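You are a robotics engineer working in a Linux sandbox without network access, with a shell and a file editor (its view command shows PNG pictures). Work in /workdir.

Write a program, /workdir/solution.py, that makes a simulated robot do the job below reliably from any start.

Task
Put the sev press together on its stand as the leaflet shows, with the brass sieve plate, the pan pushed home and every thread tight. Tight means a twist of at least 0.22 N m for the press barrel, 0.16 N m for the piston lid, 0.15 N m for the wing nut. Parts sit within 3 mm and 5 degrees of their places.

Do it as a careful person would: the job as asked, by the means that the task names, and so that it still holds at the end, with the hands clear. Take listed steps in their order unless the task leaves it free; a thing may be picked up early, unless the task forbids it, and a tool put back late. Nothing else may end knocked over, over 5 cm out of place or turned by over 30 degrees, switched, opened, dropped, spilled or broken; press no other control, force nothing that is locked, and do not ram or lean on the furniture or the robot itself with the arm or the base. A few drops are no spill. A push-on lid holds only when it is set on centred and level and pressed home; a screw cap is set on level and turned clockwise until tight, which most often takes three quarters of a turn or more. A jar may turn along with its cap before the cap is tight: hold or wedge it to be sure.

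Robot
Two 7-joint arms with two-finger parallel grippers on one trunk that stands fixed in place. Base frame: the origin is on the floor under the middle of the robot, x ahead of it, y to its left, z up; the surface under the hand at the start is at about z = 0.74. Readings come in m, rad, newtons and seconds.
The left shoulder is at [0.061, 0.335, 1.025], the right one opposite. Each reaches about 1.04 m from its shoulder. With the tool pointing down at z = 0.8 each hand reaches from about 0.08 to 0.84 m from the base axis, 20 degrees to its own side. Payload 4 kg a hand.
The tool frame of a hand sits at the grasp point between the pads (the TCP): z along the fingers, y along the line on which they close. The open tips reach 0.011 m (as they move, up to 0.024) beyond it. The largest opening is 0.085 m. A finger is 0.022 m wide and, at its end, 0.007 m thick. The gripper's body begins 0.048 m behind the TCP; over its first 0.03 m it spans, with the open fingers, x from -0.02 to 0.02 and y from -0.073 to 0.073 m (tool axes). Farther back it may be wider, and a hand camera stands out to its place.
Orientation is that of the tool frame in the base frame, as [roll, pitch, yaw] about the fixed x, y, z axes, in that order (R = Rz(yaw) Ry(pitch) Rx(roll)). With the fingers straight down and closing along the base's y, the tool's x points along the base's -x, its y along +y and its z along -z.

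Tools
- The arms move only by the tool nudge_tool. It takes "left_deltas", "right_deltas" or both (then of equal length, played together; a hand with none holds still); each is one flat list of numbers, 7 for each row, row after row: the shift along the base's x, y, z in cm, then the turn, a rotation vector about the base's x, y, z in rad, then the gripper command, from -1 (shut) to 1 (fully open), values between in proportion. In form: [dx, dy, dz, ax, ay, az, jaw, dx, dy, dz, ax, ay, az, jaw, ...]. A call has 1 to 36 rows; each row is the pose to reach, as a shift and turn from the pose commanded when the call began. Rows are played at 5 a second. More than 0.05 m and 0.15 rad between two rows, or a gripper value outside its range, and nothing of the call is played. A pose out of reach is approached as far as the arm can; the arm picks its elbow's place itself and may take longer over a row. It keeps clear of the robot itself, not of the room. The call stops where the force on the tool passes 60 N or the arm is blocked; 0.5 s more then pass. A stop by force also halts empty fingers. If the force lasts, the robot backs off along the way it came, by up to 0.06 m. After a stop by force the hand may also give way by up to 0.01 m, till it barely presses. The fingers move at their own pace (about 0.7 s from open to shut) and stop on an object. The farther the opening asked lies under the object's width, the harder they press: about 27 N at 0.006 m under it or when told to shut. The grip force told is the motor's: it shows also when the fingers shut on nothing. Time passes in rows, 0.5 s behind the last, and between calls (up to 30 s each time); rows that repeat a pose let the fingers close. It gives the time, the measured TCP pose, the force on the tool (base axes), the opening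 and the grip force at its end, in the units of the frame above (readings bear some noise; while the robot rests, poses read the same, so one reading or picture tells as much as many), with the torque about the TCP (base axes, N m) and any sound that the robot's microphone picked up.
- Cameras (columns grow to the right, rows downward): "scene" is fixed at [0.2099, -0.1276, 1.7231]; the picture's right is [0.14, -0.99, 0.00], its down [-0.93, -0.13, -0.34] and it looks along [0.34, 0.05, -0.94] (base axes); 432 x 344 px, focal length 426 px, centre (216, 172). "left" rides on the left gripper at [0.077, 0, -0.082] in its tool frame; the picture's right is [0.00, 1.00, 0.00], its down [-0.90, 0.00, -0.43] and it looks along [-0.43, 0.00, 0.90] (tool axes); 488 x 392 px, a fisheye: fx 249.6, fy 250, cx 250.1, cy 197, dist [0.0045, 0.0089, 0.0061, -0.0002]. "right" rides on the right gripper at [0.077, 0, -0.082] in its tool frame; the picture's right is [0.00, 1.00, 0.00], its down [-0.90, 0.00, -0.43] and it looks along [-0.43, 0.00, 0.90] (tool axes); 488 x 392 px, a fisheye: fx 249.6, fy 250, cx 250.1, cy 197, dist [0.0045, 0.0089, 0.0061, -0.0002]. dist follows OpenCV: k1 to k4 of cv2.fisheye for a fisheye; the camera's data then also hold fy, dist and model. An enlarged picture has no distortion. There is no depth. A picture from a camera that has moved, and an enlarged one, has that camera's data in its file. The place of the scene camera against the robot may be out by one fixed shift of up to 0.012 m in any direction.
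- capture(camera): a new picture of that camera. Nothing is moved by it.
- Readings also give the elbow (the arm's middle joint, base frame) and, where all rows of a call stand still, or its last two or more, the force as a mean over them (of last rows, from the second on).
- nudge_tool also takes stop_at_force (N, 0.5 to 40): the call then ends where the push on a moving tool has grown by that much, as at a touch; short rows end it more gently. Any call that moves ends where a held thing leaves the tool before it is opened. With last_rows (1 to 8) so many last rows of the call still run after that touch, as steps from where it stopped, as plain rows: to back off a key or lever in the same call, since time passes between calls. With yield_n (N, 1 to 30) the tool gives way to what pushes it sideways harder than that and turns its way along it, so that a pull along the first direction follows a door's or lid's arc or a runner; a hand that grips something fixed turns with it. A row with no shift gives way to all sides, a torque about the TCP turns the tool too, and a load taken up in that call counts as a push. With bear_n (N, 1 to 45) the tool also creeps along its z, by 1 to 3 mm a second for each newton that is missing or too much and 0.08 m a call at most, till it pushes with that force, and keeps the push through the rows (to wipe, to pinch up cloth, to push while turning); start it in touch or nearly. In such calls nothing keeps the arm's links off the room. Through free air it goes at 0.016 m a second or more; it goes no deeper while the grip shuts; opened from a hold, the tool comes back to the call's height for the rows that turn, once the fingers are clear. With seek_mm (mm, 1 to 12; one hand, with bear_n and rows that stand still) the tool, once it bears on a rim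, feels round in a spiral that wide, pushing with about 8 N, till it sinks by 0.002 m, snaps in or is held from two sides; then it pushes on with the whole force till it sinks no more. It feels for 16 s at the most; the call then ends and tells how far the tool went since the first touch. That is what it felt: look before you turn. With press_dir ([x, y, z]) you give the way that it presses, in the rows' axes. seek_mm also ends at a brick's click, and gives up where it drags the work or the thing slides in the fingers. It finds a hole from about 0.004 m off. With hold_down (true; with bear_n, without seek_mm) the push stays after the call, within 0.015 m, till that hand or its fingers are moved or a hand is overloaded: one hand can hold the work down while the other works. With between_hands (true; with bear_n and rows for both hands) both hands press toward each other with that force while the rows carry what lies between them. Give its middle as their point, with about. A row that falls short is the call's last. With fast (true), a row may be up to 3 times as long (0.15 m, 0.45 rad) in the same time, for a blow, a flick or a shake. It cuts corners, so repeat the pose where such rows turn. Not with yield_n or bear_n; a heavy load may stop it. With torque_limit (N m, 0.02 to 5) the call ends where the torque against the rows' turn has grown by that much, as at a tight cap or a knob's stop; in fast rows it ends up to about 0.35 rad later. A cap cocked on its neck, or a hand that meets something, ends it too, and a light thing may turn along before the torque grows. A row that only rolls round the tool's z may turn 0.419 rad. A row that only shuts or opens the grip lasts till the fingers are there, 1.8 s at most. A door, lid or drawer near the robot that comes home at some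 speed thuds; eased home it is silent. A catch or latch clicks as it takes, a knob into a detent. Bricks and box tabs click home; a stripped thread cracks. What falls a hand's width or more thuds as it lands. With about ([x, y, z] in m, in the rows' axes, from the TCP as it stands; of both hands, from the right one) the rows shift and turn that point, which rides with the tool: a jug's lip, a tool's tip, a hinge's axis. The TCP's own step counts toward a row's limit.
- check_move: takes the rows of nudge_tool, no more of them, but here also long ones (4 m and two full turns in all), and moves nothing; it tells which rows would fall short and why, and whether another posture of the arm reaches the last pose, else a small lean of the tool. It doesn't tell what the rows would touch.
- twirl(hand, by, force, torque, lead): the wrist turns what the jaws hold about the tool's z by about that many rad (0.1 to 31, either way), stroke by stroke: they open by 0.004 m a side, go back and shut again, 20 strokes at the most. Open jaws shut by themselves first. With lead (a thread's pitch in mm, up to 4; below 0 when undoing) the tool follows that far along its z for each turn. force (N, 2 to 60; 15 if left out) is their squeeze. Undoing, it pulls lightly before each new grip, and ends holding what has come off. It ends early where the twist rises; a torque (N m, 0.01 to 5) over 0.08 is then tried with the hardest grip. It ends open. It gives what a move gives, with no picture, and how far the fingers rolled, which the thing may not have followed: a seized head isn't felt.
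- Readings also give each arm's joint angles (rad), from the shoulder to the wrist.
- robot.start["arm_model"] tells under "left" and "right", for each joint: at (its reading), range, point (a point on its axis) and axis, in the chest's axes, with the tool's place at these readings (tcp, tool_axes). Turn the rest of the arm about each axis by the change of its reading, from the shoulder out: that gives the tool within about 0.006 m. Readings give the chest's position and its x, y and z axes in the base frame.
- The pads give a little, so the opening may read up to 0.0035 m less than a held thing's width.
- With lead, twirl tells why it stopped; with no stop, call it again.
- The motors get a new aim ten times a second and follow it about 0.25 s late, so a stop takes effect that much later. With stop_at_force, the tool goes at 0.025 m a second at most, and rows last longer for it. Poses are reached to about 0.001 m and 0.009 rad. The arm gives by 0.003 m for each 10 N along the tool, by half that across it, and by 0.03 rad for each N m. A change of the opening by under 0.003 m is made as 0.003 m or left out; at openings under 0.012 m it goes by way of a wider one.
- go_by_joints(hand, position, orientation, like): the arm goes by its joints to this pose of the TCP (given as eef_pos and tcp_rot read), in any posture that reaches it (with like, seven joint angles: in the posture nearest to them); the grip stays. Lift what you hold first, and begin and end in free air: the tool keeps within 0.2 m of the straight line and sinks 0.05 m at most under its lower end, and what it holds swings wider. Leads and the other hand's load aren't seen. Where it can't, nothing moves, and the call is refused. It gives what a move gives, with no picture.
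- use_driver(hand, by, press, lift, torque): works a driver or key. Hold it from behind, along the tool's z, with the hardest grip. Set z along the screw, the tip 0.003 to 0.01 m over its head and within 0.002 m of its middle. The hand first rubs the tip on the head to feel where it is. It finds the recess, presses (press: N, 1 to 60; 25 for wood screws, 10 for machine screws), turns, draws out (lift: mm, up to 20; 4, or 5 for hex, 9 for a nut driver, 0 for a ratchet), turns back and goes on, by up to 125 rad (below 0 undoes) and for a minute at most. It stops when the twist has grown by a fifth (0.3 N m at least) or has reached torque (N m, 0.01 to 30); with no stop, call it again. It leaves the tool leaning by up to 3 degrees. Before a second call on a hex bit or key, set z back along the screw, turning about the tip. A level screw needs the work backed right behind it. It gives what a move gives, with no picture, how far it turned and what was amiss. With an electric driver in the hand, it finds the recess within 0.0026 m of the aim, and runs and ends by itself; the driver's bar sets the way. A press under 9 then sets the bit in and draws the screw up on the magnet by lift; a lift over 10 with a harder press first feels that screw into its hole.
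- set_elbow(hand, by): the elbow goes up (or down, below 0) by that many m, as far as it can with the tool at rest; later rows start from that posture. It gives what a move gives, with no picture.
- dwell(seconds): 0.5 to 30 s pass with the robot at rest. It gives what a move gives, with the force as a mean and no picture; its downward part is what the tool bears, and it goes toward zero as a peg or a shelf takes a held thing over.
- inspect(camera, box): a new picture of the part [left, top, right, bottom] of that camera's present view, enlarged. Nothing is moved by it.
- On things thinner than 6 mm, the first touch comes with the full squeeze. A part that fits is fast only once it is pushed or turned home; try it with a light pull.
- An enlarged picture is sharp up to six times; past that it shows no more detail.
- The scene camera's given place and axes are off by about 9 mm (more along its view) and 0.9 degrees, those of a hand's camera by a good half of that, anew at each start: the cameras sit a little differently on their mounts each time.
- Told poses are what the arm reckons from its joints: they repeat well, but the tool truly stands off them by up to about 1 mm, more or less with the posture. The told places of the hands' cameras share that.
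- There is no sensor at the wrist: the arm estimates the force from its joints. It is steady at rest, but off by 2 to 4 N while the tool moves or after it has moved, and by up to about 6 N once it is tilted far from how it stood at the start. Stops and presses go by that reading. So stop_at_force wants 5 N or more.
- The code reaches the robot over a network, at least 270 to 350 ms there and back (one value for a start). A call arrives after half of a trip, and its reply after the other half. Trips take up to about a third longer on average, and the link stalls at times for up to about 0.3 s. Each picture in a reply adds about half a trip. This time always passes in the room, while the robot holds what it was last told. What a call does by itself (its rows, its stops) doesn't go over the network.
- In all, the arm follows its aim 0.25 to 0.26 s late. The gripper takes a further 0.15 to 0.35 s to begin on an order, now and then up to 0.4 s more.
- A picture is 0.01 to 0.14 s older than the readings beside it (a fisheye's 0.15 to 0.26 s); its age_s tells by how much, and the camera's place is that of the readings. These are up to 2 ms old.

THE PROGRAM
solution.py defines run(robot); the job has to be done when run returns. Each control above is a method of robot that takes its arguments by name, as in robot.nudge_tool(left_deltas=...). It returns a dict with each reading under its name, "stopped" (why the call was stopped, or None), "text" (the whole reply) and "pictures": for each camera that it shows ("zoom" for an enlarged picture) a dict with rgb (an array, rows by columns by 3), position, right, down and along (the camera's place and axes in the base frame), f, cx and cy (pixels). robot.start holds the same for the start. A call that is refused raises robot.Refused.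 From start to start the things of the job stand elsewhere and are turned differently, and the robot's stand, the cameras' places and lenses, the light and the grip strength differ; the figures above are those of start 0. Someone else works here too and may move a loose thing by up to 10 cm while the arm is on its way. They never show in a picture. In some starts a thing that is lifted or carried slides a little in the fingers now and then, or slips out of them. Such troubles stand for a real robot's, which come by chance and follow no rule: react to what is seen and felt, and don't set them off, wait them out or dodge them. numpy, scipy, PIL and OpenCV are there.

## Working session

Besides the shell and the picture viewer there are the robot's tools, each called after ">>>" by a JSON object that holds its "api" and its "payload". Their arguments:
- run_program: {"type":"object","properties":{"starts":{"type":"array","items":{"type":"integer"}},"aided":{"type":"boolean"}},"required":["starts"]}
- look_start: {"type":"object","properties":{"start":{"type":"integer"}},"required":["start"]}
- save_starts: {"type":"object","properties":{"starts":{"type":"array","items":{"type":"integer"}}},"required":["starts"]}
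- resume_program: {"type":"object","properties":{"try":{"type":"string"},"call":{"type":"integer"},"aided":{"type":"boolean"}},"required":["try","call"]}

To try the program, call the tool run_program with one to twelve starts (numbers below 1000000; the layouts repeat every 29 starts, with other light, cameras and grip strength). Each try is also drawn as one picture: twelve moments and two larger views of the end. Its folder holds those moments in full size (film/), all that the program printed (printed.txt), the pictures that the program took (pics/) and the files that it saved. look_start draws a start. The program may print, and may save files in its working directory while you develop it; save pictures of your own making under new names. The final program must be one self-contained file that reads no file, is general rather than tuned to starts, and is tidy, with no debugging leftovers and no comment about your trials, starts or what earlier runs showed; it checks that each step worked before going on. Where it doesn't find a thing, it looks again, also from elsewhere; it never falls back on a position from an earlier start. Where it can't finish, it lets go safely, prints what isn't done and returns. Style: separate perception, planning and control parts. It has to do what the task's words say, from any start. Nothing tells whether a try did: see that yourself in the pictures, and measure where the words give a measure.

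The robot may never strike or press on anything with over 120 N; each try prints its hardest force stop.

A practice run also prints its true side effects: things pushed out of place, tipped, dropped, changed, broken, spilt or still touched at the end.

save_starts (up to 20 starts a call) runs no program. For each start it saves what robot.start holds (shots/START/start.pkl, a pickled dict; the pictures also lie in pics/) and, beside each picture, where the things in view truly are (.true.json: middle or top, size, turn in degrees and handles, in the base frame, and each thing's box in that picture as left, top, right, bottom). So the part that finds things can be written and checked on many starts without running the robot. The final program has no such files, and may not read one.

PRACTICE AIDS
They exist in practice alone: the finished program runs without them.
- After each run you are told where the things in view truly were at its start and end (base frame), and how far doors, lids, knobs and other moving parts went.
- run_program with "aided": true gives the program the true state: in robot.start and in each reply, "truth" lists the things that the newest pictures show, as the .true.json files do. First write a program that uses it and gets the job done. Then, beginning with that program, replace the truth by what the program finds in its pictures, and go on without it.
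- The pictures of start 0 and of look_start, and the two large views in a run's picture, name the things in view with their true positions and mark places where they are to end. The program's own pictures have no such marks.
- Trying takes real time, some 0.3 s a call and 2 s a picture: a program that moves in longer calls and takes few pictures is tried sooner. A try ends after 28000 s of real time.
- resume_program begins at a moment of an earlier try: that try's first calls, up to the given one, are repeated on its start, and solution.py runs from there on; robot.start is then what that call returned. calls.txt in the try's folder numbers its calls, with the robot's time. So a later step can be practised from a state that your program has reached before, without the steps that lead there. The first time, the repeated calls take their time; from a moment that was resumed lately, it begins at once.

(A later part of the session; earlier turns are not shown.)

View /workdir/v/a.png

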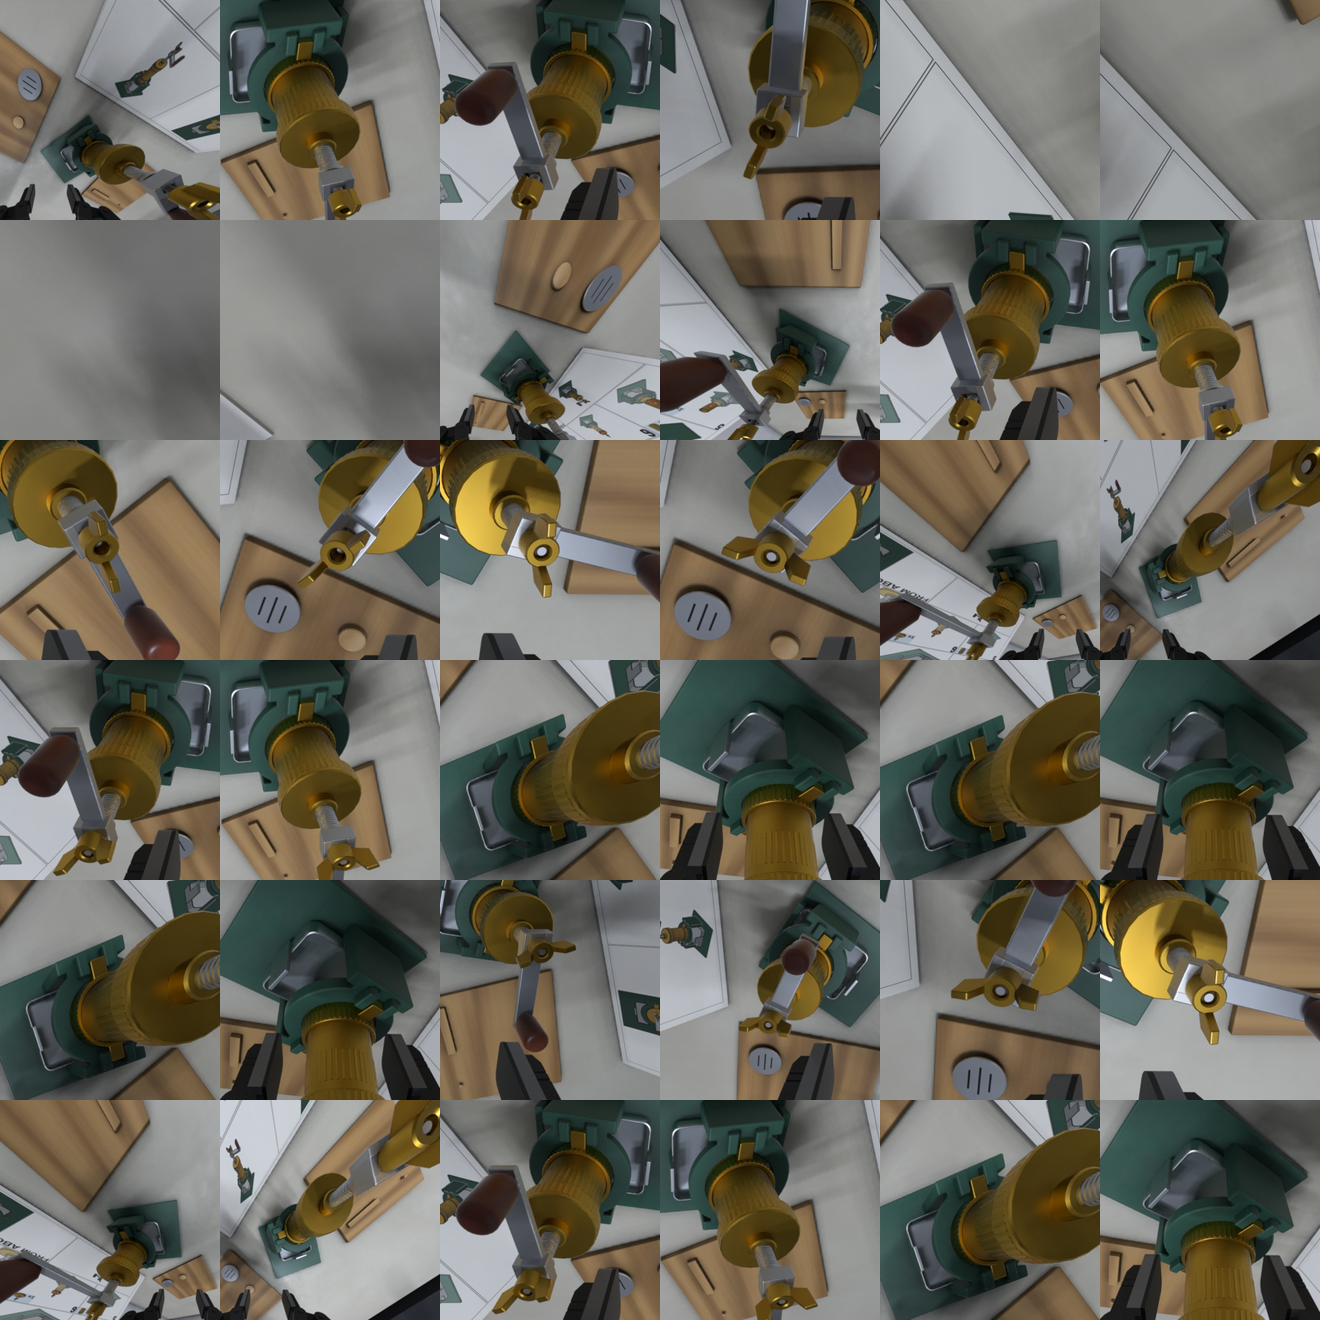

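```bash
cd /workdir && wc -l src/*.py && cat src/f_job.py
```

```text
   268 src/a_geometry.py
   177 src/a_things.py
   531 src/b_view.py
   173 src/c_reach.py
   419 src/c_tasks.py
   219 src/d_arm.py
   241 src/e_bench.py
   558 src/f_job.py
  2586 total
# ======================================================================================
# The job
# ======================================================================================

class Handling(Bench):
    """Taking things, carrying them and setting them down."""

    def pick(self, thing, move):
        """Takes a thing; gives False, with the hand still empty, if things round it have moved."""
        arm, grasp = move.arm, move.grasp
        self.go(arm, move.source @ grasp.tool @ shift(z=-APPROACH), move.opening)
        for stray in self.strays(arm.picture(), thing):
            before = stray.centre
            self.locate(stray)
            if np.linalg.norm(stray.centre - before) > 0.004:
                return False
        self.go(arm, move.source @ grasp.tool @ shift(z=-APPROACH))
        view, others = arm.picture(thing.centre, thing.shape.radius + 0.01), self.bodies(thing)
        source = refine(thing.shape, move.source, [view], (2.5, 1.5, 1.2), others, STILL)
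        dbg('hover', thing.name, agreement(thing.shape, source, [view], others) / thing.match, source, move.source, views=[view], items=[(thing.shape, source)] + others)
        if agreement(thing.shape, source, [view], others) < 0.6 * thing.match:
            return False
        tool = source @ grasp.tool
        self.misses.append(tool)
        if grasp.gentle:
            arm.set_jaw(grasp.width + 0.003)
        if grasp.press:
            tool = self.touch_floor(arm, tool, grasp)
        elif arm.feel(tool):
            raise Trouble(f"the hand met something on its way to the {thing.name}")
        if grasp.rough:
            arm.set_jaw(0)
        if not (arm.gripping if grasp.rough else arm.grip(grasp.width, grasp.gentle)):
            raise Trouble(f"the fingers did not get hold of the {thing.name}")
        self.misses.pop()
        dbg('grip', arm.opening, grasp.width, arm.reading('contact_force'))
        off = apply(inverse(tool), arm.pose[:3, 3])
        arm.held, arm.grasp, arm.in_hand = thing, grasp, shift(-off[0], 0, -off[2]) @ inverse(tool) @ source
        self.overviews = []
        arm.slide(shift(z=0.03) @ arm.pose, 0.006)
        return True

    @staticmethod
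    def touch_floor(arm, tool, grasp):
        """Levels the fingers and lowers them so that their tips will bear on the floor as they shut."""
        tool = turn(swing(tool[:3, 1], tool[:3, 1] * [1, 1, 0]), apply(tool, tip_reach(grasp.width) * Z)) @ tool
        swing_out = tip_reach(grasp.width) - tip_reach(arm.opening)
        arm.slide(tool @ shift(z=-0.03))
        if arm.feel(tool @ shift(z=-0.001)) or arm.feel(tool @ shift(z=swing_out + 0.007), 5.0, 0.0007):
            arm.send([arm.pose @ shift(z=grasp.press - swing_out)])
        dbg('floor', apply(inverse(tool), arm.pose[:3, 3]))
        if apply(inverse(tool), arm.pose[:3, 3])[2] < -0.002:
            raise Trouble("the fingertips landed on something")
        return tool

    def check_hold(self, arm, point=None, radius=0.0):
        """Looks how the thing sits in the fingers; gives the view, which takes in a ball round a
        point if one is given."""
        thing = arm.held
        if not arm.gripping:
            raise Trouble(f"the {thing.name} has slipped out")
        if point is None:
            point, radius = apply(arm.pose @ arm.in_hand, thing.shape.centre), thing.shape.radius + 0.015
        view = arm.picture(point, radius)
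        pose = held_pose(thing.shape, view.tool @ arm.in_hand, view, self.bodies())
        dbg('in hand', thing.name, pose, view.tool @ arm.in_hand, views=[view], items=[(thing.shape, pose)] + self.bodies())
        arm.in_hand = inverse(view.tool) @ pose
        return view

    def release(self, arm):
        thing, arm.held = arm.held, None
        thing.pose = arm.pose @ arm.in_hand
        arm.set_jaw(arm.opening + (0.008 if thing.name == "pan" else 0.016))
        self.back_off(arm, min(APPROACH, thing.shape.radius))

    @staticmethod
    def back_off(arm, distance=APPROACH):
        arm.send(straight(arm.pose, arm.pose @ shift(z=-distance), 0.008))

    def set_down(self, arm, way):
        thing = arm.held
        above = way[0] @ inverse(arm.in_hand)
        lowest = min(shape.lowest(pose) for shape, pose in carried(arm.load[1:], above))
        self.go(arm, shift(z=max(TABLE + 0.02 - lowest, 0)) @ above)
        if not arm.grasp.rough:
            self.check_hold(arm)
        goal = shift(z=-0.0005) @ way[-1] @ inverse(arm.in_hand)
        for force in (5.0, 7.0):
            if arm.gripping and arm.pose[2, 3] > goal[2, 3] + 0.003:
                arm.feel(goal, force, 0.001)
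        dbg('set down', (arm.pose @ arm.in_hand)[:3, 3] - way[-1][:3, 3], arm.reply['stopped'])
        self.release(arm)
        thing.pose = rested(thing, thing.pose)

    def make_room(self, thing, seat_blocked):
        """Puts aside the thing that cannot be taken, or else a loose part that is in the way. If there
        is none, the pinches that have missed get another chance."""
        focus = apply(self.stand.pose, 0.12 * X * (thing.name == "pan")) if seat_blocked else thing.centre
        loose = [part for part in self.things.values() if part.name in PINCHES and not part.fitted
                 and np.linalg.norm((part.centre - focus)[:2]) < 0.15 and not (seat_blocked and part is thing)]
        for part in sorted(loose, key=lambda part: np.linalg.norm(part.centre - focus)):
            self.locate(part)
            move = Planner(part, self.room(part)).move(part.pose, ASIDE)
            if move:
                print(f"Putting the {part.name} aside.")
                if self.pick(part, move):
                    self.set_down(move.arm, move.way)
                    self.locate(part)
                return
        self.misses.clear()
        raise Trouble(f"the {thing.name} cannot be taken to its place")

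    def fetch(self, thing, ways):
        """Ends with the located thing in a hand, held so that it can go along one of its ways."""
        for _ in range(7):
            planner = Planner(thing, self.room(thing), ways())
            move, stops = planner.next_move()
            dbg('plan', thing.name, stops, move)
            if move is None:
                self.make_room(thing, not planner.seat_in_reach())
            elif self.pick(thing, move):
                if not stops:
                    return move
                self.set_down(move.arm, move.way)
            self.locate(thing)
        raise Trouble(f"the {thing.name} could not be taken")

    def landing(self, part, pose):
        """Where a part that is lost at a pose most likely comes down: on its seat, or on the table."""
        seat = SEATS.get(part.name)
        if seat and (self.things[seat.base].fitted or seat.base == "stand"):
            place = apply(self.things[seat.base].pose, seat.stop * MM * Z)
            if np.linalg.norm(pose[:2, 3] - place[:2]) < 0.02:
                return pose_of(laid_flat(part, pose)[:3, :3], place)
        return shift(z=TABLE + 0.005 - part.shape.lowest(pose)) @ pose

    def put_back(self, arm):
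        """Sets what the hand still holds on a free spot."""
        arm.send(straight(arm.pose, shift(z=0.03) @ arm.pose, 0.005), stop_at_force=15)
        if arm.gripping:
            arm.held.pose = rested(arm.held, arm.pose @ arm.in_hand)
            way = Planner(arm.held, self.room(arm.held)).delivery(arm, arm.grasp, ASIDE)[1]
            if way is None:
                raise Trouble(f"there is no free spot for the {arm.held.name}")
            self.set_down(arm, way)

    def let_go(self):
        """After trouble: sets down what the hand holds, if need be right below, and takes the hand away."""
        arm = self.active
        if arm.held and arm.gripping:
            try:
                self.put_back(arm)
            except Trouble as trouble:
                print(f"Trouble: {trouble}.")
            if not arm.held:
                return
        if arm.held and arm.gripping:
            arm.feel(shift(z=TABLE - arm.pose[2, 3]) @ arm.pose, 6.0)
        if arm.held:
            arm.held.pose, arm.held = self.landing(arm.held, arm.pose @ arm.in_hand), None
        if arm.gripping:
            arm.set_jaw(arm.opening + 0.012)
        self.back_off(arm)

    def stroke(self, strokes, opening, without=(), prices=0.0):
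        """Brings the hand that suits best to the start of one of the strokes; gives both."""
        best = self.room(*without).best_stroke(strokes, opening, prices)
        if best is None:
            raise Trouble("no hand can get there")
        arm, stroke = best
        self.go(arm, stroke[0], opening)
        return arm, stroke


THREAD_PITCH = 0.002
TIGHTENING = (0.45, 0.28)
NUT_TIGHTENING = 0.55
ORDER = ("pan", "cup", "sieve plate", "barrel", "lid", "crank", "wing nut")


class Job(Handling):
    """The leaflet's steps. Each part is brought to its seat, made fast there and checked."""

    drawn = False

    def draw_stand_near(self):
        """Slides the stand a little toward the robot if its top is at the edge of the arms' reach;
        farther only if it is beyond."""
        stand = self.stand
        self.review()
        for _ in range(4):
            step = stand_shift(stand, self.arms, self.bodies(stand, *self.fitted()), -0.001 if self.drawn else 0.012)
            if not step.any():
                return
            strokes, prices = drags(stand.pose, step)
            arm, (_, start, end) = self.stroke(strokes, 0.036, [stand, *self.fitted()], prices)
            if arm.feel(start) or not arm.grip(0.0177):
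                raise Trouble("the fingers did not get hold of the stand")
            self.drawn = True
            arm.feel(shift(z=0.002) @ end, 35.0, 0.002)
            self.move_press(shift(*(arm.pose[:3, 3] - start[:3, 3]) * [1, 1, 0]))
            dbg('drag', step, arm.pose[:3, 3] - start[:3, 3], arm.reading('contact_force'), arm.opening, np.degrees(angle_between(start[:3, 2], -Z)), arm.reply['stopped'])
            arm.set_jaw(0.036)
            self.back_off(arm)
            self.review()

    def move_press(self, motion):
        """Notes that the stand has moved, with all that is fitted on it."""
        for thing in (self.stand, *self.fitted()):
            thing.pose = motion @ thing.pose

    def seat_of(self, part, fast):
        """The pose of a part that is set on its seat, or made fast there."""
        if part.name == "pan":
            return self.stand.pose @ PAN_HOME @ shift(0 if fast else 0.01)
        seat = SEATS[part.name]
        return self.things[seat.base].pose @ shift(z=MM * (seat.final if fast else seat.stop))

    def misfit(self, part):
        """How the part lies to its final place: the offset, in that place's axes, and the tilt."""
        pose = inverse(self.seat_of(part, True)) @ part.pose
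        return pose[:3, 3], angle_between(pose[:3, 2], Z)

    def is_set_on(self, part):
        if part.pose is None:
            return False
        (x, y, z), tilt = self.misfit(part)
        if part.name == "pan":
            return -0.004 < x < 0.03 and abs(y) < 0.004 and abs(z) < 0.005 and tilt < 0.08
        seat = SEATS[part.name]
        return np.hypot(x, y) < 0.004 and -0.004 < z < MM * (seat.stop - seat.final + 3) and tilt < 0.16

    def is_home(self, part):
        offset, tilt = self.misfit(part)
        dbg('misfit', part.name, offset, np.degrees(tilt))
        across, along = (0.0028, 0.004) if part.name == "pan" else (0.0035, 0.0025)
        return np.hypot(*offset[:2]) < across and abs(offset[2]) < along and tilt < 0.07

    def is_seen_home(self, part):
        expected = part.pose
        for _ in range(3):
            if self.confirm(part) and self.is_home(part):
                return True
            part.pose = expected
        return False

    def slide_pan_in(self, pan):
        move = self.fetch(pan, lambda: pan_ways(pan.shape, self.stand.pose, self.bodies(pan, self.stand)))
        arm = move.arm
        self.go(arm, move.way[0] @ inverse(arm.in_hand))
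        for aside in (0, 0.001, -0.001):
            view = self.check_hold(arm, apply(move.way[0], -0.03 * X), 0.1)
            offset = self.base_shift(self.stand, view, arm) + aside * self.stand.pose[:3, 1] + abs(aside) * Z
            passed = []
            for tool in shift(*offset) @ move.way @ inverse(arm.in_hand):
                if arm.feel(tool, 12.0):
                    break
                passed.append(tool)
            else:
                arm.feel(shift(z=-0.004) @ arm.pose, 5.0, 0.0007)
                return self.release(arm)
            dbg('seek', 'pan caught', len(passed), apply(inverse(tool), arm.pose[:3, 3]), arm.reading('contact_force') @ self.stand.pose[:3, :3])
            for tool in passed[::-1]:
                arm.feel(tool, 20.0, 0.004)
        raise Trouble("the pan catches on the stand")

    def push_pan_home(self, pan):
        arm, (above, start, home) = self.stroke(pushes(self.seat_of(pan, True)), 0.0, [pan])
        inward = unit(home[:3, 3] - start[:3, 3])
        if arm.feel(start):
            raise Trouble("the fingers met something in front of the pan")
        touched = arm.feel(shift(*0.006 * inward) @ home, 8.0, 0.001)
        short = (home[:3, 3] - arm.pose[:3, 3]) @ inward
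        dbg('push', touched, short)
        arm.slide(shift(*-0.008 * inward) @ arm.pose)
        arm.slide(above)
        pan.pose = self.seat_of(pan, True)
        if not touched or short > 0.003:
            raise Trouble("the pan did not come to its stop")

    def base_shift(self, base, view, arm):
        """How far a view from the hand shows the part below it off from where it was last seen."""
        others = self.bodies(base) + carried(arm.load[1:], view.tool)
        shape = Shape(spindle_prisms(), 1.0) if base.name == "lid" else base.shape
        pose = refine(shape, base.pose, [view], (2.5, 1.5, 1, 1), others, STILL)
        score = agreement(shape, pose, [view], others)
        dbg('base', base.name, score / base.match, share_in_sight((shape, pose), view, others), pose, base.pose, views=[view], items=[(shape, pose)] + others)
        if 0 < score < 0.25 * base.match and share_in_sight((shape, pose), view, others) > 0.3:
            raise Trouble(f"the {base.name} is not where it was")
        return pose[:3, 3] - base.pose[:3, 3]

    def seat_ways(self, part):
        ways = ways_down(SEATS[part.name], self.things[SEATS[part.name].base].pose)
        if part.name == "crank" and Planner(part, self.room(part), along_lugs(ways, self.stand.pose)).seat_in_reach():
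            return along_lugs(ways, self.stand.pose)
        return ways

    def beside(self, arm, above):
        """A clear place near the one above a seat, where the press does not stand behind the held part."""
        inward = heading(arm.kinematics.shoulder - above[:3, 3])
        tools = [shift(*(0.07 * level(inward + angle) + rise * Z)) @ above @ inverse(arm.in_hand)
                 for rise in (0.015, 0.05) for angle in (0, 0.8, -0.8)]
        return max(tools, key=lambda tool: (arm.kinematics.slack(tool) > 0,
                                            clearance(carried(arm.load, tool), self.obstacles(arm), 0.012)))

    def lower_onto_seat(self, part):
        base = self.things[SEATS[part.name].base]
        move = self.fetch(part, lambda: self.seat_ways(part))
        arm, (above, seated) = move.arm, move.way
        for spin in (0, 0, 0.04, -0.04):
            self.go(arm, self.beside(arm, above))
            self.check_hold(arm)
            goal = above @ turn(Z * spin)
            if not part.folds:
                held = arm.pose @ arm.in_hand
                goal[:3, :3] = (turn(swing(held[:3, 2], goal[:3, 2])) @ held)[:3, :3]
            tool = goal @ inverse(arm.in_hand)
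            if arm.kinematics.slack(tool) < -0.004:
                raise Trouble(f"the {part.name} has turned in the fingers")
            self.go(arm, tool)
            view = arm.picture(above[:3, 3], min(0.065, 2 * part.shape.radius))
            tool = shift(*self.base_shift(base, view, arm)) @ tool
            arm.slide(tool)
            if self.descend(arm, seated):
                return self.release(arm)
            arm.slide(tool, 0.005)
        raise Trouble(f"the {part.name} does not go onto its seat")

    @staticmethod
    def descend(arm, seated):
        """Lowers the held part until it touches; tells whether it has come down to its seat, and
        near where that was seen."""
        def height():
            return (arm.pose @ arm.in_hand)[2, 3] - seated[2, 3]

        start = arm.pose
        touched = arm.feel(shift(z=-height() - 0.014) @ start, 6.0, 0.001)
        dbg('descend', height(), arm.reading('contact_force'), arm.reply['stopped'])
        if not touched:
            raise Trouble(f"the {arm.held.name} met nothing where its seat should be")
        if height() > 0.0022 and arm.gripping:
            arm.seek()
            dbg('seek', height(), (arm.pose - start)[:2, 3])
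        if not arm.gripping:
            raise Trouble(f"the {arm.held.name} has slipped out")
        return height() <= 0.0022 and np.linalg.norm((arm.pose - start)[:2, 3]) < 0.003

    def press_plate(self, plate):
        """Presses the plate down with the fingertips, which also tells whether it lies flat."""
        plate.pose = self.seat_of(plate, True)
        top = plate.shape.high[2]
        arm, (_, down) = self.stroke(plunges(plate.pose, top, 0.0, 0.035, (0, 0.15, -0.15)), 0.0, [plate])
        arm.feel(down @ shift(z=0.006), 7.0, 0.001)
        depth = apply(inverse(down), arm.pose[:3, 3])[2]
        dbg('plate depth', depth)
        self.back_off(arm, 0.035)
        if depth > 0.004:
            plate.pose = None
        if not -0.0025 < depth < 0.004:
            raise Trouble("the sieve plate does not lie flat in the cup")

    def screw(self, part, height, width):
        """Screws the barrel or the lid down, gripping it at a height. The hand creeps up as it
        works, so it is set back on that height for each turn. Past the thread's end the fingers
        slip at their hardest grip, and less torque is asked with each turn."""
        arm, (_, down) = self.stroke(plunges(part.pose, height, width, 0.03), width + 0.018)
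        travel = max(self.misfit(part)[0][2], 0.0)
        turns, tight = 0.0, False
        while not tight and turns < travel / THREAD_PITCH + 5:
            roll = turn(Z * heading((inverse(down) @ arm.pose)[:, 0]))
            tool = down @ shift(z=min(travel, THREAD_PITCH * turns)) @ roll
            dbg('creep', apply(inverse(tool), arm.pose[:3, 3]), arm.opening)
            if arm.opening < width + 0.004:
                arm.set_jaw(width + 0.012)
            if arm.feel(tool) and arm.pose[2, 3] > tool[2, 3] + 0.004:
                raise Trouble(f"the hand met something on its way to the {part.name}")
            torque = float(np.interp(turns - travel / THREAD_PITCH, (0.5, 3.0), TIGHTENING))
            turned, tight = arm.twirl(2 * np.pi, torque, THREAD_PITCH / MM)
            dbg('twirl', turned, torque, tight, arm.reply['stopped'], arm.reply.get('strokes'))
            turns += max(turned / (2 * np.pi), 0.3)
        self.back_off(arm)
        part.pose = self.seat_of(part, True)
        if not tight:
            raise Trouble(f"the {part.name} does not get tight")

    def find_square(self, lid):
        top, views = apply(lid.pose, 0.063 * Z), []
        for _ in range(3):
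            views.append(self.look(top, 0.02, views, distance=0.16, at=lid))
        lid.pose = lid.pose @ turn(Z * square_turn(lid.pose, views))
        dbg('square', lid.pose, views=views, items=[lid.body])

    def wind_nut(self, nut):
        """Screws the nut down by half turns. The pads take its hub, with the wings between them."""
        width, wide = 0.0152, 0.05
        upright = shift(*self.things["lid"].pose[:2, 3], nut.pose[2, 3]) @ turn(Z * heading(nut.pose[:, 0]))
        arm, (_, tool) = self.stroke(plunges(upright, 0.005, width, 0.015)[::6], wide)
        if arm.feel(tool):
            raise Trouble("the hand met something on its way to the wing nut")
        idle, roll, tight = arm.resting_twist(), arm.kinematics.roll, False
        for _ in range(18):
            if roll(tool) > 1.0:
                tool = arm.spin(tool, -np.pi)[0]
            if not arm.grip(width):
                raise Trouble("the fingers did not get hold of the wing nut")
            tool, stopped = arm.spin(tool, 1.6 - roll(tool), 0.07, 0.001, torque_limit=0.35)
            dbg('wind', stopped, arm.twist, arm.opening)
            if stopped:
                tool, tight = arm.tighten(tool, NUT_TIGHTENING, idle)
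            arm.set_jaw(wide)
            if tight:
                break
        self.back_off(arm, 0.025)
        wings_lag = 0.4
        nut.pose = shift(*self.seat_of(nut, True)[:3, 3]) @ turn(Z * (heading(tool[:, 0]) + wings_lag))
        if not tight:
            raise Trouble("the wing nut does not get tight")

    def make_fast(self, part):
        if part.name == "pan":
            self.push_pan_home(part)
        elif part.name == "sieve plate":
            self.press_plate(part)
        elif part.name == "barrel":
            self.screw(part, 0.04, 0.05)
        elif part.name == "lid":
            self.screw(part, 0.0145, 0.0594)
        elif part.name == "wing nut":
            self.wind_nut(part)
        if part.name in ("pan", "barrel", "lid", "wing nut") and not self.is_seen_home(part):
            raise Trouble(f"the {part.name} is not to be seen in its place")
        if part.name == "cup" and not self.is_home(part):
            raise Trouble("the cup is not home")

    def install(self, part):
        if part.name in ("pan", "cup"):
            self.attempt(self.draw_stand_near, tries=2)
        by_touch = part.name == "sieve plate"
        if not (by_touch and self.is_set_on(part)):
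            try:
                self.locate(part)
            finally:
                if part.pose is None:
                    part.pose = self.seat_of(part, False)
        if not self.is_set_on(part):
            if part.name == "crank":
                self.find_square(self.things["lid"])
            if part.name == "pan":
                self.slide_pan_in(part)
            else:
                self.lower_onto_seat(part)
            dbg.save(self, part.name + ' on')
            if not by_touch and not (self.confirm(part) and self.is_set_on(part)):
                raise Trouble(f"the {part.name} does not sit on its seat")
        self.make_fast(part)
        part.pose = shift(*(self.seat_of(part, True) - part.pose)[:3, 3] / 2) @ part.pose
        part.fitted = True

    def set_upright(self, part, lean):
        """Takes the leaning press by its top (the barrel's rim, the stud or the nut on it) and
        brings it upright."""
        lid, crank, nut = (self.things[name] for name in ("lid", "crank", "wing nut"))
        height, width, bearer = 0.069, 0.05, self.stand
        if part is lid:
            height, width, bearer = 0.074, 0.01, nut if self.is_set_on(nut) else lid
        top = apply(part.pose, height * Z)
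        aside = shift(*(apply(lean, top) - top))
        place = shift(*top) @ turn(Z * heading(bearer.pose[:, 0]))
        strokes = [[aside @ above, aside @ down, down] for above, down in plunges(place, 0.0, width, 0.025)[::6]]
        arm, (_, leaning, upright) = self.stroke(strokes, width + 0.03, [part, *(part is lid) * (crank, nut)])
        if arm.feel(leaning):
            raise Trouble("the hand met something on its way to the top of the press")
        arm.set_jaw(width - 0.01)
        arm.feel(upright, 15.0, 0.001)
        arm.set_jaw(width + 0.03)
        self.back_off(arm, 0.025)

    def review(self):
        """Finds the stand again, and sees to it that the press stands upright in it."""
        before = self.stand.pose
        try:
            self.locate(self.stand)
            motion = self.stand.pose @ inverse(before)
        finally:
            self.stand.pose = before
        self.move_press(motion)
        barrel, lid = self.things["barrel"], self.things["lid"]
        if not barrel.fitted:
            return
        parts = [barrel, lid] if lid.fitted or self.is_set_on(lid) else [barrel]
        middle = apply(barrel.pose, 0.057 * Z)
        for _ in range(3):
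            views = []
            for _ in range(2):
                views.append(self.look(middle, 0.075, views, distance=0.27, slant=0.7, at=parts[-1]))
            lean = press_lean(self.stand.pose, [part.body for part in parts], views)
            dbg('lean', np.degrees(angle_between(lean[:3, 2], Z)), views=views, items=[(parts[-1].shape, lean @ parts[-1].pose)])
            if angle_between(lean[:3, 2], Z) < 0.025:
                return
            print("Setting the press upright.")
            self.set_upright(parts[-1], lean)
        raise Trouble("the press leans")

    def check_all(self):
        """Looks at the finished press; a part that is no longer home counts as not fitted."""
        self.review()
        for name in ("pan", "crank", "wing nut"):
            part = self.things[name]
            part.fitted = self.is_seen_home(part)

    def attempt(self, step, *arguments, tries):
        """Does a step, letting go and starting it again after trouble; tells whether it got done."""
        for count in range(tries):
            try:
                if count and step == self.install and self.things["cup"].fitted:
                    self.review()
                step(*arguments)
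                return True
            except Exception as trouble:
                print(f"Trouble: {trouble}.")
                dbg.fault(trouble)
                dbg.save(self, 'trouble')
            try:
                self.let_go()
            except Exception as trouble:
                print(f"Trouble while letting go: {trouble}.")
                dbg.fault(trouble)
        return False

    def fitted(self):
        return [self.things[name] for name in ORDER if self.things[name].fitted]

    def missing(self):
        return [self.things[name] for name in ORDER if not self.things[name].fitted]

    def assemble(self):
        """Tells whether all parts got fitted and passed the last check."""
        for _ in range(2):
            for part in self.missing():
                if not self.attempt(self.install, part, tries=24):
                    return False
                dbg.save(self, part.name)
            if self.attempt(self.check_all, tries=3) and not self.missing():
                return True
        return False

    def work(self):
        done = False
        if self.stand.pose is not None or self.attempt(self.take_stock, tries=2):
            dbg.save(self, 'stock')
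            done = self.assemble()
        self.attempt(lambda: self.go(self.active, self.active.rest), tries=1)
        names = [part.name for part in self.missing()] or ["the last check"]
        print("The press is assembled." if done else f"Not done: {', '.join(names)}.")


def run(robot):
    Job(robot).work()
```

```bash
cd /workdir && cat src/e_bench.py && cat src/a_things.py
```

```text
UNSEEN = (Shape([box((330, 950), (-620, 520), (0, 85), PAPER)], 30.0), shift(z=TABLE))
SURVEY_SHIFTS = ((-0.1, 0.08), (0.0, -0.06), (-0.12, -0.04), (0.05, 0.09))
CALIBRATION_VIEWS = ((0.24, 0.6, -2.2), (0.3, 0.1, -1.1), (0.23, 0.55, 0.0), (0.21, 0.1, 1.1),
                     (0.24, 0.6, 2.2), (0.32, 0.7, 1.5))


class Bench:
    """The things on the table as they were last seen, and the arms that go round and look at them."""

    def __init__(self, robot):
        self.arms = [Arm(robot, side) for side in ("left", "right")]
        self.things = {thing.name: thing for thing in press_things()}
        self.stand = self.things["stand"]
        self.boards = [self.things["large board"], self.things["small board"]]
        self.active = self.arms[0]
        self.overviews = []
        self.survey_shifts = itertools.cycle(SURVEY_SHIFTS)
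        self.seen = {}
        self.misses = []
        self.edge = None

    @property
    def area(self):
        return (self.edge, -0.6), (0.92, 0.48)

    def bodies(self, *without):
        without += tuple(arm.held for arm in self.arms)
        return [thing.body for thing in self.things.values() if thing.pose is not None and thing not in without]

    def room(self, *without):
        floors = [thing for thing in self.things.values() if thing.fitted or thing in (self.stand, *self.boards)]
        return Surroundings(self.arms, [thing.body for thing in floors if thing not in without],
                            self.bodies(*without, *floors), self.edge, self.misses)

    def obstacles(self, arm):
        hands = [(hand_shape(WIDEST), other.rest) for other in self.arms if other is not arm]
        unseen = [UNSEEN] if any(thing.pose is None for thing in self.things.values()) else []
        return self.bodies() + hands + unseen

    def way_to(self, arm, goal, margins=(0.02, 0.007)):
        """A clear path to a pose, direct or by way of the arm's rest, with the best margin; or None."""
        for margin, stops in itertools.product(margins, ([goal], [arm.rest, goal])):
            legs = []
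            for start, end in itertools.pairwise([arm.pose, *stops]):
                if all(leg is not None for leg in legs):
                    legs.append(route(arm.kinematics, start, end, arm.load, self.obstacles(arm), margin))
            if legs[-1] is not None:
                return np.concatenate(legs)
        return None

    def go(self, arm, goal, opening=None, path=None):
        """Brings a hand to a pose by a clear way, the other hand to its rest first. Down among the
        things it goes gently, as one of them may have been moved."""
        if arm is not self.active:
            self.go(self.active, self.active.rest)
            self.active = arm
        if opening is not None and opening != arm.jaw:
            sweep = [(hand_shape(width), arm.pose) for width in np.linspace(arm.opening, opening, 4)]
            if clearance(sweep, self.obstacles(arm)) < 0.005:
                self.go(arm, arm.rest)
            arm.set_jaw(opening)
        if np.allclose(goal, arm.pose, atol=0.001):
            return
        if arm.flipped:
            arm.unflip()
            path = None
        if path is None:
            path = self.way_to(arm, goal)
        if path is None:
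            raise Trouble(f"there is no clear way for the {arm.side} arm")
        high = [k for k, pose in enumerate(path) if clearance(carried(arm.load, pose), [], floor=TABLE + 0.07) > 0]
        swift = max(high, default=-1) + 1
        arm.follow(path[:swift])
        arm.follow(path[swift:], stop_at_force=15)

    def look(self, point, radius, views=(), arms=None, distance=0.23, slant=0.5, roll=None, at=None):
        """An enlarged view of a point, from another side than the given views, unhidden if it can be."""
        options = []
        for arm in arms or self.arms:
            eyes = [view.eye for view in views]
            for cost, pose in viewpoints(arm.kinematics, arm.pose, point, distance, slant, eyes):
                cost += 0.5 * (arm is not self.active)
                if roll is not None:
                    cost += 2 * abs(arm.kinematics.roll(pose) - roll * arm.kinematics.outward)
                options.append((cost, arm, pose))
        clear = []
        for cost, arm, pose in sorted(options, key=lambda option: option[0]):
            if len(clear) < 12 and clearance(arm.kinematics.limb(arm.load, pose), self.obstacles(arm)) > 0.022:
                hidden = hidden_share(apply(pose, MOUNT[:3, 3]), point, radius / 3, self.bodies(at)) if at else 0
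                clear.append((cost + 2 * hidden, arm, pose))
        for margin, (_, arm, pose) in itertools.product((0.02, 0.007), sorted(clear, key=lambda option: option[0])):
            path = self.way_to(arm, pose, [margin])
            if path is not None:
                self.go(arm, pose, path=path)
                return arm.picture(point, radius)
        raise Trouble("there is no place to look from")

    def survey(self, elsewhere=False):
        """Takes pictures of the whole table from above, from the usual places or from others."""
        self.overviews = []
        ahead, aside = next(self.survey_shifts) if elsewhere else (0, 0)
        for arm in sorted(self.arms, key=lambda arm: arm is not self.active):
            outward = arm.kinematics.outward
            for x, y in ((0.56, 0.315 * outward - 0.045), (0.53, 0.02 * outward)):
                place = shift(x + ahead, y + aside * outward, TABLE + 0.3)
                self.go(arm, place @ turn(-Z * outward * np.pi / 2) @ DOWN)
                self.overviews.append(arm.picture())

    def calibrate(self, arm, middle):
        """Finds how the camera sits on the hand, from views of the stand and of the finger pads."""
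        views = [self.look(middle, 0.105, arms=[arm], distance=distance, slant=slant, roll=roll)
                 for distance, slant, roll in CALIBRATION_VIEWS]
        pads = []
        for opening, radius in ((0.06, 0.05), (0.02, 0.035)):
            arm.set_jaw(opening)
            view = arm.picture(apply(arm.pose, 0.005 * Z), radius)
            view.blockers = []
            pads.append((view, Shape(pad_prisms(arm.opening), 1.5), view.tool))
        arm.set_jaw(WIDEST)
        return fit_camera(self.stand, views, middle, arm.camera, pads)

    def take_stock(self):
        """Calibrates the cameras and finds everything on the table."""
        for arm in self.arms:
            arm.unwind(arm.rest)
        leaflet = self.things["leaflet"]
        for attempt in range(3):
            self.survey(elsewhere=attempt > 0)
            self.edge = front_edge(self.overviews)
            leaflet.pose = find_leaflet(leaflet.shape, self.overviews)[1]
            guesses = sightings(self.stand, self.overviews, self.area)
            fits = [self.calibrate(arm, apply(guess, self.stand.shape.centre))
                    for guess in guesses[:1] for arm in self.arms[::-1]]
            if fits and min(score for score, _ in fits) >= self.stand.match:
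                break
        else:
            raise Trouble("the stand was not found")
        self.stand.pose = fits[-1][1]
        leaflet.pose = find_leaflet(leaflet.shape, self.overviews)[1]
        for board in self.boards:
            taken = [other.centre for other in self.boards if other.pose is not None]
            guesses = [apply(guess, board.shape.centre) for guess in sightings(board, self.overviews, self.area)]
            guesses = [guess for guess in guesses if all(np.linalg.norm(guess - centre) > 0.18 for centre in taken)]
            if not guesses:
                raise Trouble(f"the {board.name} was not found")
            pose = max((recognise(board, self.overviews, guess) for guess in guesses[:2]), key=lambda fit: fit[0])[1]
            board.pose = max(board.twins(pose), key=lambda twin: twin[0, 0])
        for thing in self.things.values():
            if thing.pose is None:
                self.find(thing)
        for board in self.boards:
            near = [view for thing, views in self.seen.items() for view in views
                    if np.linalg.norm(thing.centre - board.centre) < 0.2]
            board.pose = polish(board, self.overviews + near, board.pose, self.bodies(board), (3, 2, 1.5))[1]
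            board.pose[2, 3] = TABLE

    def is_under_ring(self, pose):
        return self.stand.pose is not None and np.linalg.norm((pose - self.stand.pose)[:2, 3]) < 0.035

    def examine(self, thing, middle, expected=None):
        """Looks at a place from two sides for a thing; gives (agreement, pose, views)."""
        others, views = self.bodies(thing), []
        for _ in range(2):
            views.append(self.look(middle, thing.shape.radius + 0.024, views, at=thing))
            score, pose = 0.0, None
            if expected is not None:
                score, pose = polish(thing, views, expected, others, (5, 3.5, 2.5, 1.5, 1.2))
            on_press = pose is not None and self.is_under_ring(pose)
            if not (on_press and (score > 0.8 * thing.match or middle[2] > TABLE + 0.06)):
                other = recognise(thing, views, middle, others)
                if pose is None or other[0] > score + 0.04 * (score > thing.match):
                    score, pose = other
            if score < 0.45 * thing.match:
                break
            if score > 0.6 * thing.match:
                middle = apply(pose, thing.shape.centre)
        dbg('examine', thing.name, score, pose, expected, views=views, items=[(thing.shape, pose)] + others)
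        return score, pose, views

    def confirm(self, thing):
        """Looks at a thing where it should be and notes its pose; tells whether it is there."""
        if thing.pose is None:
            return False
        score, pose, views = self.examine(thing, thing.centre, thing.pose)
        there = score >= (0.7 if self.is_under_ring(pose) else 0.8) * thing.match
        if there:
            self.accept(thing, pose, views)
        return there

    def locate(self, thing):
        """Makes sure of a thing's pose, searching the table if it is not where it was."""
        if not self.confirm(thing):
            print(f"Looking for the {thing.name}.")
            thing.pose, self.overviews = None, []
            self.find(thing)

    def find(self, thing):
        """Looks for a thing at the places where the overviews may show it, then in new overviews."""
        best = (0.0, None, None)
        for again in (False, True):
            if again or not self.overviews:
                self.survey(elsewhere=again)
            taken = self.bodies(thing, self.stand, *self.boards)
            guesses = sightings(thing, self.overviews, self.area, self.bodies(thing, *self.boards), faint=again)
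            guesses = [guess for guess in guesses if not overlaps((thing.shape, guess), taken)]
            for guess in guesses[:5]:
                best = max(best, self.examine(thing, apply(guess, thing.shape.centre)), key=lambda fit: fit[0])
                if best[0] >= thing.match:
                    break
            if best[0] >= 0.85 * thing.match:
                return self.accept(thing, *best[1:])
        raise Trouble(f"the {thing.name} was not found")

    def accept(self, thing, pose, views):
        if thing.name == "barrel":
            if abs(knurl_balance(pose, views)) < 0.7:
                views = views + [self.look(apply(pose, thing.shape.centre), 0.05, views, slant=0.9, at=thing)]
            if knurl_balance(pose, views) < 0:
                pose = pose @ turn(X * np.pi, thing.shape.centre)
        if not thing.lift:
            pose = turn(swing(pose[:3, 2], Z), apply(pose, thing.shape.centre)) @ pose
        supports = [(board.shape.prisms, board.pose) for board in self.boards]
        if thing is not self.stand:
            supports.append((self.stand.shape.prisms[:1], self.stand.pose))
        thing.pose = settled(thing.shape, pose, supports)
        self.seen[thing] = views

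    def strays(self, view, near):
        """The loose things round one thing that a view does not show where they should be."""
        strays = []
        for thing in self.things.values():
            if thing.lift and not thing.fitted and thing is not near and thing.pose is not None:
                others = self.bodies(thing)
                if np.linalg.norm(thing.centre - near.centre) < 0.2 and share_in_sight(thing.body, view, others) > 0.5:
                    score = agreement(*thing.body, [view], others, 1.5 * MM)
                    dbg('neighbour', thing.name, score / thing.match)
                    if score < 0.5 * thing.match:
                        strays.append(thing)
        return strays


def stand_shape():
    prisms = [box((-50, 105), (-70, 70), (3, 7.5), GREEN, rounding=1.2),
              box((20, 30), (-5, 5), (0, 3), GREEN),
              tube(45, (55.7, 66), GREEN, bore=29.4, rounding=0.8),
              box((-48.8, -42.2), (-41.7, 41.7), (7.5, 28.5), GREEN, rounding=1.0)]
    for side in (1, -1):
        prisms += [box((-29.7, 29.7), (side * 42.2, side * 53.7), (7.5, 66), GREEN, rounding=1.2),
                   box((-22.3, 22.3), (side * 36, side * 44), (55.7, 66), GREEN, rounding=1.0)]
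        prisms += [box((end * 6.7, end * 14.9), (side * 33, side * 50), (66, 74.1), GREEN, rounding=1.2)
                   for end in (1, -1)]
    return Shape(prisms, 3.0)


def pan_shape():
    inner = rectangle((-48.7, 48.7), (-39.2, 39.2), 7.2)
    return Shape([Prism(rectangle((-50, 50), (-40.5, 40.5), 8.5), (3, 18), STEEL, inner, rounding=0.3),
                  Prism(rectangle((-49, 49), (-39.5, 39.5), 7.5), (0, 3.2), STEEL, rounding=3.0),
                  box((50, 53.4), (-13, 13), (6.4, 42), STEEL)], 2.5)


def cup_shape():
    lugs = [box((side * 27, side * 42.8), (-5.9, 5.9), (10, 17.9), BRASS, rounding=0.6) for side in (1, -1)]
    return Shape([tube(29.05, (7, 24), BRASS, bore=25.8, rounding=0.8),
                  tube(28.7, (0, 8), BRASS, bore=19)] + lugs)


def plate_shape(material):
    return Shape([tube(24.7, (0, 2.7), material, rounding=0.8)], 1.5)


def barrel_shape():
    return Shape([tube(25, (0, 75), BRASS, bore=22.5, rounding=0.8)])


def board_shape(half, fittings=()):
    return Shape([box((-half, half), (-half, half), (0, 10), WOOD, rounding=1.0), *fittings], 5.0)


def railed_board_shape():
    return board_shape(100, [box((-66, -54), (5, 85), (10, 17), WOOD), tube(2.8, (10, 17), WOOD, centre=(-60, -60))])


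def leaflet_shape():
    lean = turn(Y * 0.47)
    return Shape([box((-2, 0), (-210, 210), (0, 297), PAPER, frame=lean)], 6.0)


def spindle_prisms():
    """The top of the lid's spindle: the collar, the square for the crank and the stud for the nut."""
    return [tube(9, (54.9, 58), STEEL),
            box((-3.9, 3.9), (-3.9, 3.9), (58, 67.4), STEEL, rounding=0.2),
            tube(3, (67.4, 79.5), STEEL, rounding=1.2)]


def lid_shape():
    return Shape([tube(21, (0, 9), STEEL, rounding=1.5),
                  tube(29.7, (5.8, 21.5), BRASS, rounding=1.5),
                  tube(10.1, (21.5, 30.6), BRASS, rounding=0.8),
                  tube(6.1, (30.6, 54.9), STEEL), *spindle_prisms()], 1.5)


def crank_shape():
    hole = rectangle((-4.7, 4.7), (-4.7, 4.7))
    return Shape([box((-9.8, 9.8), (-9.8, 9.8), (0, 11), STEEL, hole=hole),
                  box((9, 69.8), (-6.5, 6.5), (0, 5.2), STEEL),
                  tube(8.7, (8, 38.3), RED, centre=(62, 0), rounding=4.0)], 1.5)


def nut_shape():
    wing = [(7, 2.4), (17, 8.4), (17.8, 20.8), (11.2, 20.8), (7, 12.4)]
    wings = [Prism(wing, (-2, 2), BRASS, frame=turn(Z * side) @ turn(X * np.pi / 2)) for side in (0, np.pi)]
    return Shape([tube(7.6, (0, 11.7), BRASS, bore=3.1, rounding=0.8)] + wings, 1.0)


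@dataclass(eq=False)
class Thing:
    """A thing on the table. match is the agreement with pictures that a true pose reaches; folds
    counts its like turns about z (0: round); tilts are the turns from upright in which it can
    rest (degrees, about x and then about its own z); lift is how high above the table it may rest;
    from a tilt of rock it rights itself."""
    name: str
    shape: Shape
    colour: int
    match: float
    folds: int = 1
    tilts: tuple = ()
    lift: float = 0.02
    rock: float = 0.0
    pose: np.ndarray = None
    fitted: bool = False

    @property
    def body(self):
        return self.shape, self.pose

    @property
    def centre(self):
        return apply(self.pose, self.shape.centre)

    def rests(self):
        """Each way to rest on z = 0 over the origin, with the share of a turn after which it repeats."""
        rests = []
        for tilt, roll in np.radians(((0, 0), *self.tilts)):
            pose = turn(X * tilt) @ turn(Z * roll) @ shift(*-self.shape.centre)
            turns = 1 if abs(pose[2, 2]) < 0.999 else 1 / self.folds if self.folds else 0
            rests.append((shift(z=-self.shape.lowest(pose)) @ pose, turns))
        return rests

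    def twins(self, pose):
        """The poses that the thing's symmetry makes the same as this one."""
        if not self.folds:
            pose = pose @ turn(Z * (heading(pose[2]) - np.pi / 2))
        count = self.folds or 24
        return np.array([pose @ turn(Z * 2 * np.pi * k / count) for k in range(count)])

    def turn_between(self, a, b):
        """The least turn between two poses, allowing for the thing's symmetry."""
        tilt = swing(a[:3, 2], b[:3, 2])
        spin = heading((inverse(turn(tilt) @ a) @ b)[:3, 0])
        return np.hypot(np.linalg.norm(tilt), wrap(spin, 2 * np.pi / self.folds) if self.folds else 0)


def press_things():
    return [Thing("stand", stand_shape(), GREEN, 0.40, lift=0),
            Thing("large board", board_shape(110), WOOD, 0.40, 4, lift=0),
            Thing("small board", railed_board_shape(), WOOD, 0.40, 4, lift=0),
            Thing("leaflet", leaflet_shape(), PAPER, 0.35, lift=0),
            Thing("pan", pan_shape(), STEEL, 0.41),
            Thing("cup", cup_shape(), BRASS, 0.48, 2, ((180, 0), (90, 0)), rock=1.15),
            Thing("sieve plate", plate_shape(BRASS), BRASS, 0.57, 0),
            Thing("slot plate", plate_shape(STEEL), STEEL, 0.60, 0),
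            Thing("barrel", barrel_shape(), BRASS, 0.39, 0, ((90, 0), (180, 0))),
            Thing("crank", crank_shape(), RED, 0.39, 1, ((90, 0), (-90, 0))),
            Thing("lid", lid_shape(), BRASS, 0.37, 0, ((90, 0), (115, 0))),
            Thing("wing nut", nut_shape(), BRASS, 0.47, 2, ((90, 18), (90, -18), (120, 0), (180, 0)), rock=0.45)]


def tip_reach(opening):
    """How far the fingertips stand beyond the TCP; they swing forward as they close."""
    return 0.0244 - 0.0572 + np.sqrt(0.0572 ** 2 - (opening / 2 - 0.0051) ** 2)


def pad_prisms(opening):
    half, tip = opening / 2 / MM, tip_reach(opening) / MM
    face = rectangle((-11, 11), (tip - 37.5, tip), 3.0)
    return [Prism(face, sorted((side * half, side * (half + 6.7))), BLACK, frame=turn(X * np.pi / 2), rounding=0.3)
            for side in (1, -1)]


@functools.lru_cache(maxsize=None)
def gripper_shapes(millimetres):
    half, tip = millimetres / 2, tip_reach(millimetres * MM) / MM
    fingers = pad_prisms(millimetres * MM) + [box((-20, 20), (-30, 30), (-85, -48), BLACK)]
    link = [(half + 1, tip - 39), (7, -62), (7, -85), (60 + half / 4, -92 + (42 - half) / 2.2),
            (61 + half / 4, -72 + (42 - half) / 2.2), (half + 33, tip - 38), (half + 14, tip - 36)]
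    link = cv2.convexHull(np.float32(link))[:, 0]
    for side in (1, -1):
        fingers += [box((-7.5, 7.5), (side * (half + 6), side * (half + 14)), (tip - 40, tip - 6), BLACK),
                    Prism(link, (-19.5, 19.5), BLACK, frame=turn(Z * side * np.pi / 2) @ turn(X * np.pi / 2))]
    wrist = [Prism(circle(43, sides=12), (-140, -78), BLACK),
             Prism(circle(56, sides=12), (-310, -138), BLACK),
             box((-63, -36), (-29, 29), (-135, -78), BLACK),
             box((36, 88), (-52, 52), (-176, -131), BLACK),
             box((-20, 20), (-20, 20), (-34, 3), BLACK, frame=shift(0.077, 0, -0.079) @ turn(-Y * 0.445))]
    return Shape(fingers, 6.0), Shape(fingers + wrist, 6.0)


def finger_shape(opening):
    """The part of the hand that its own camera sees."""
    return gripper_shapes(int(round(np.clip(opening, 0, WIDEST) / MM)))[0]


def hand_shape(opening):
    return gripper_shapes(int(round(np.clip(opening, 0, WIDEST) / MM)))[1]
```

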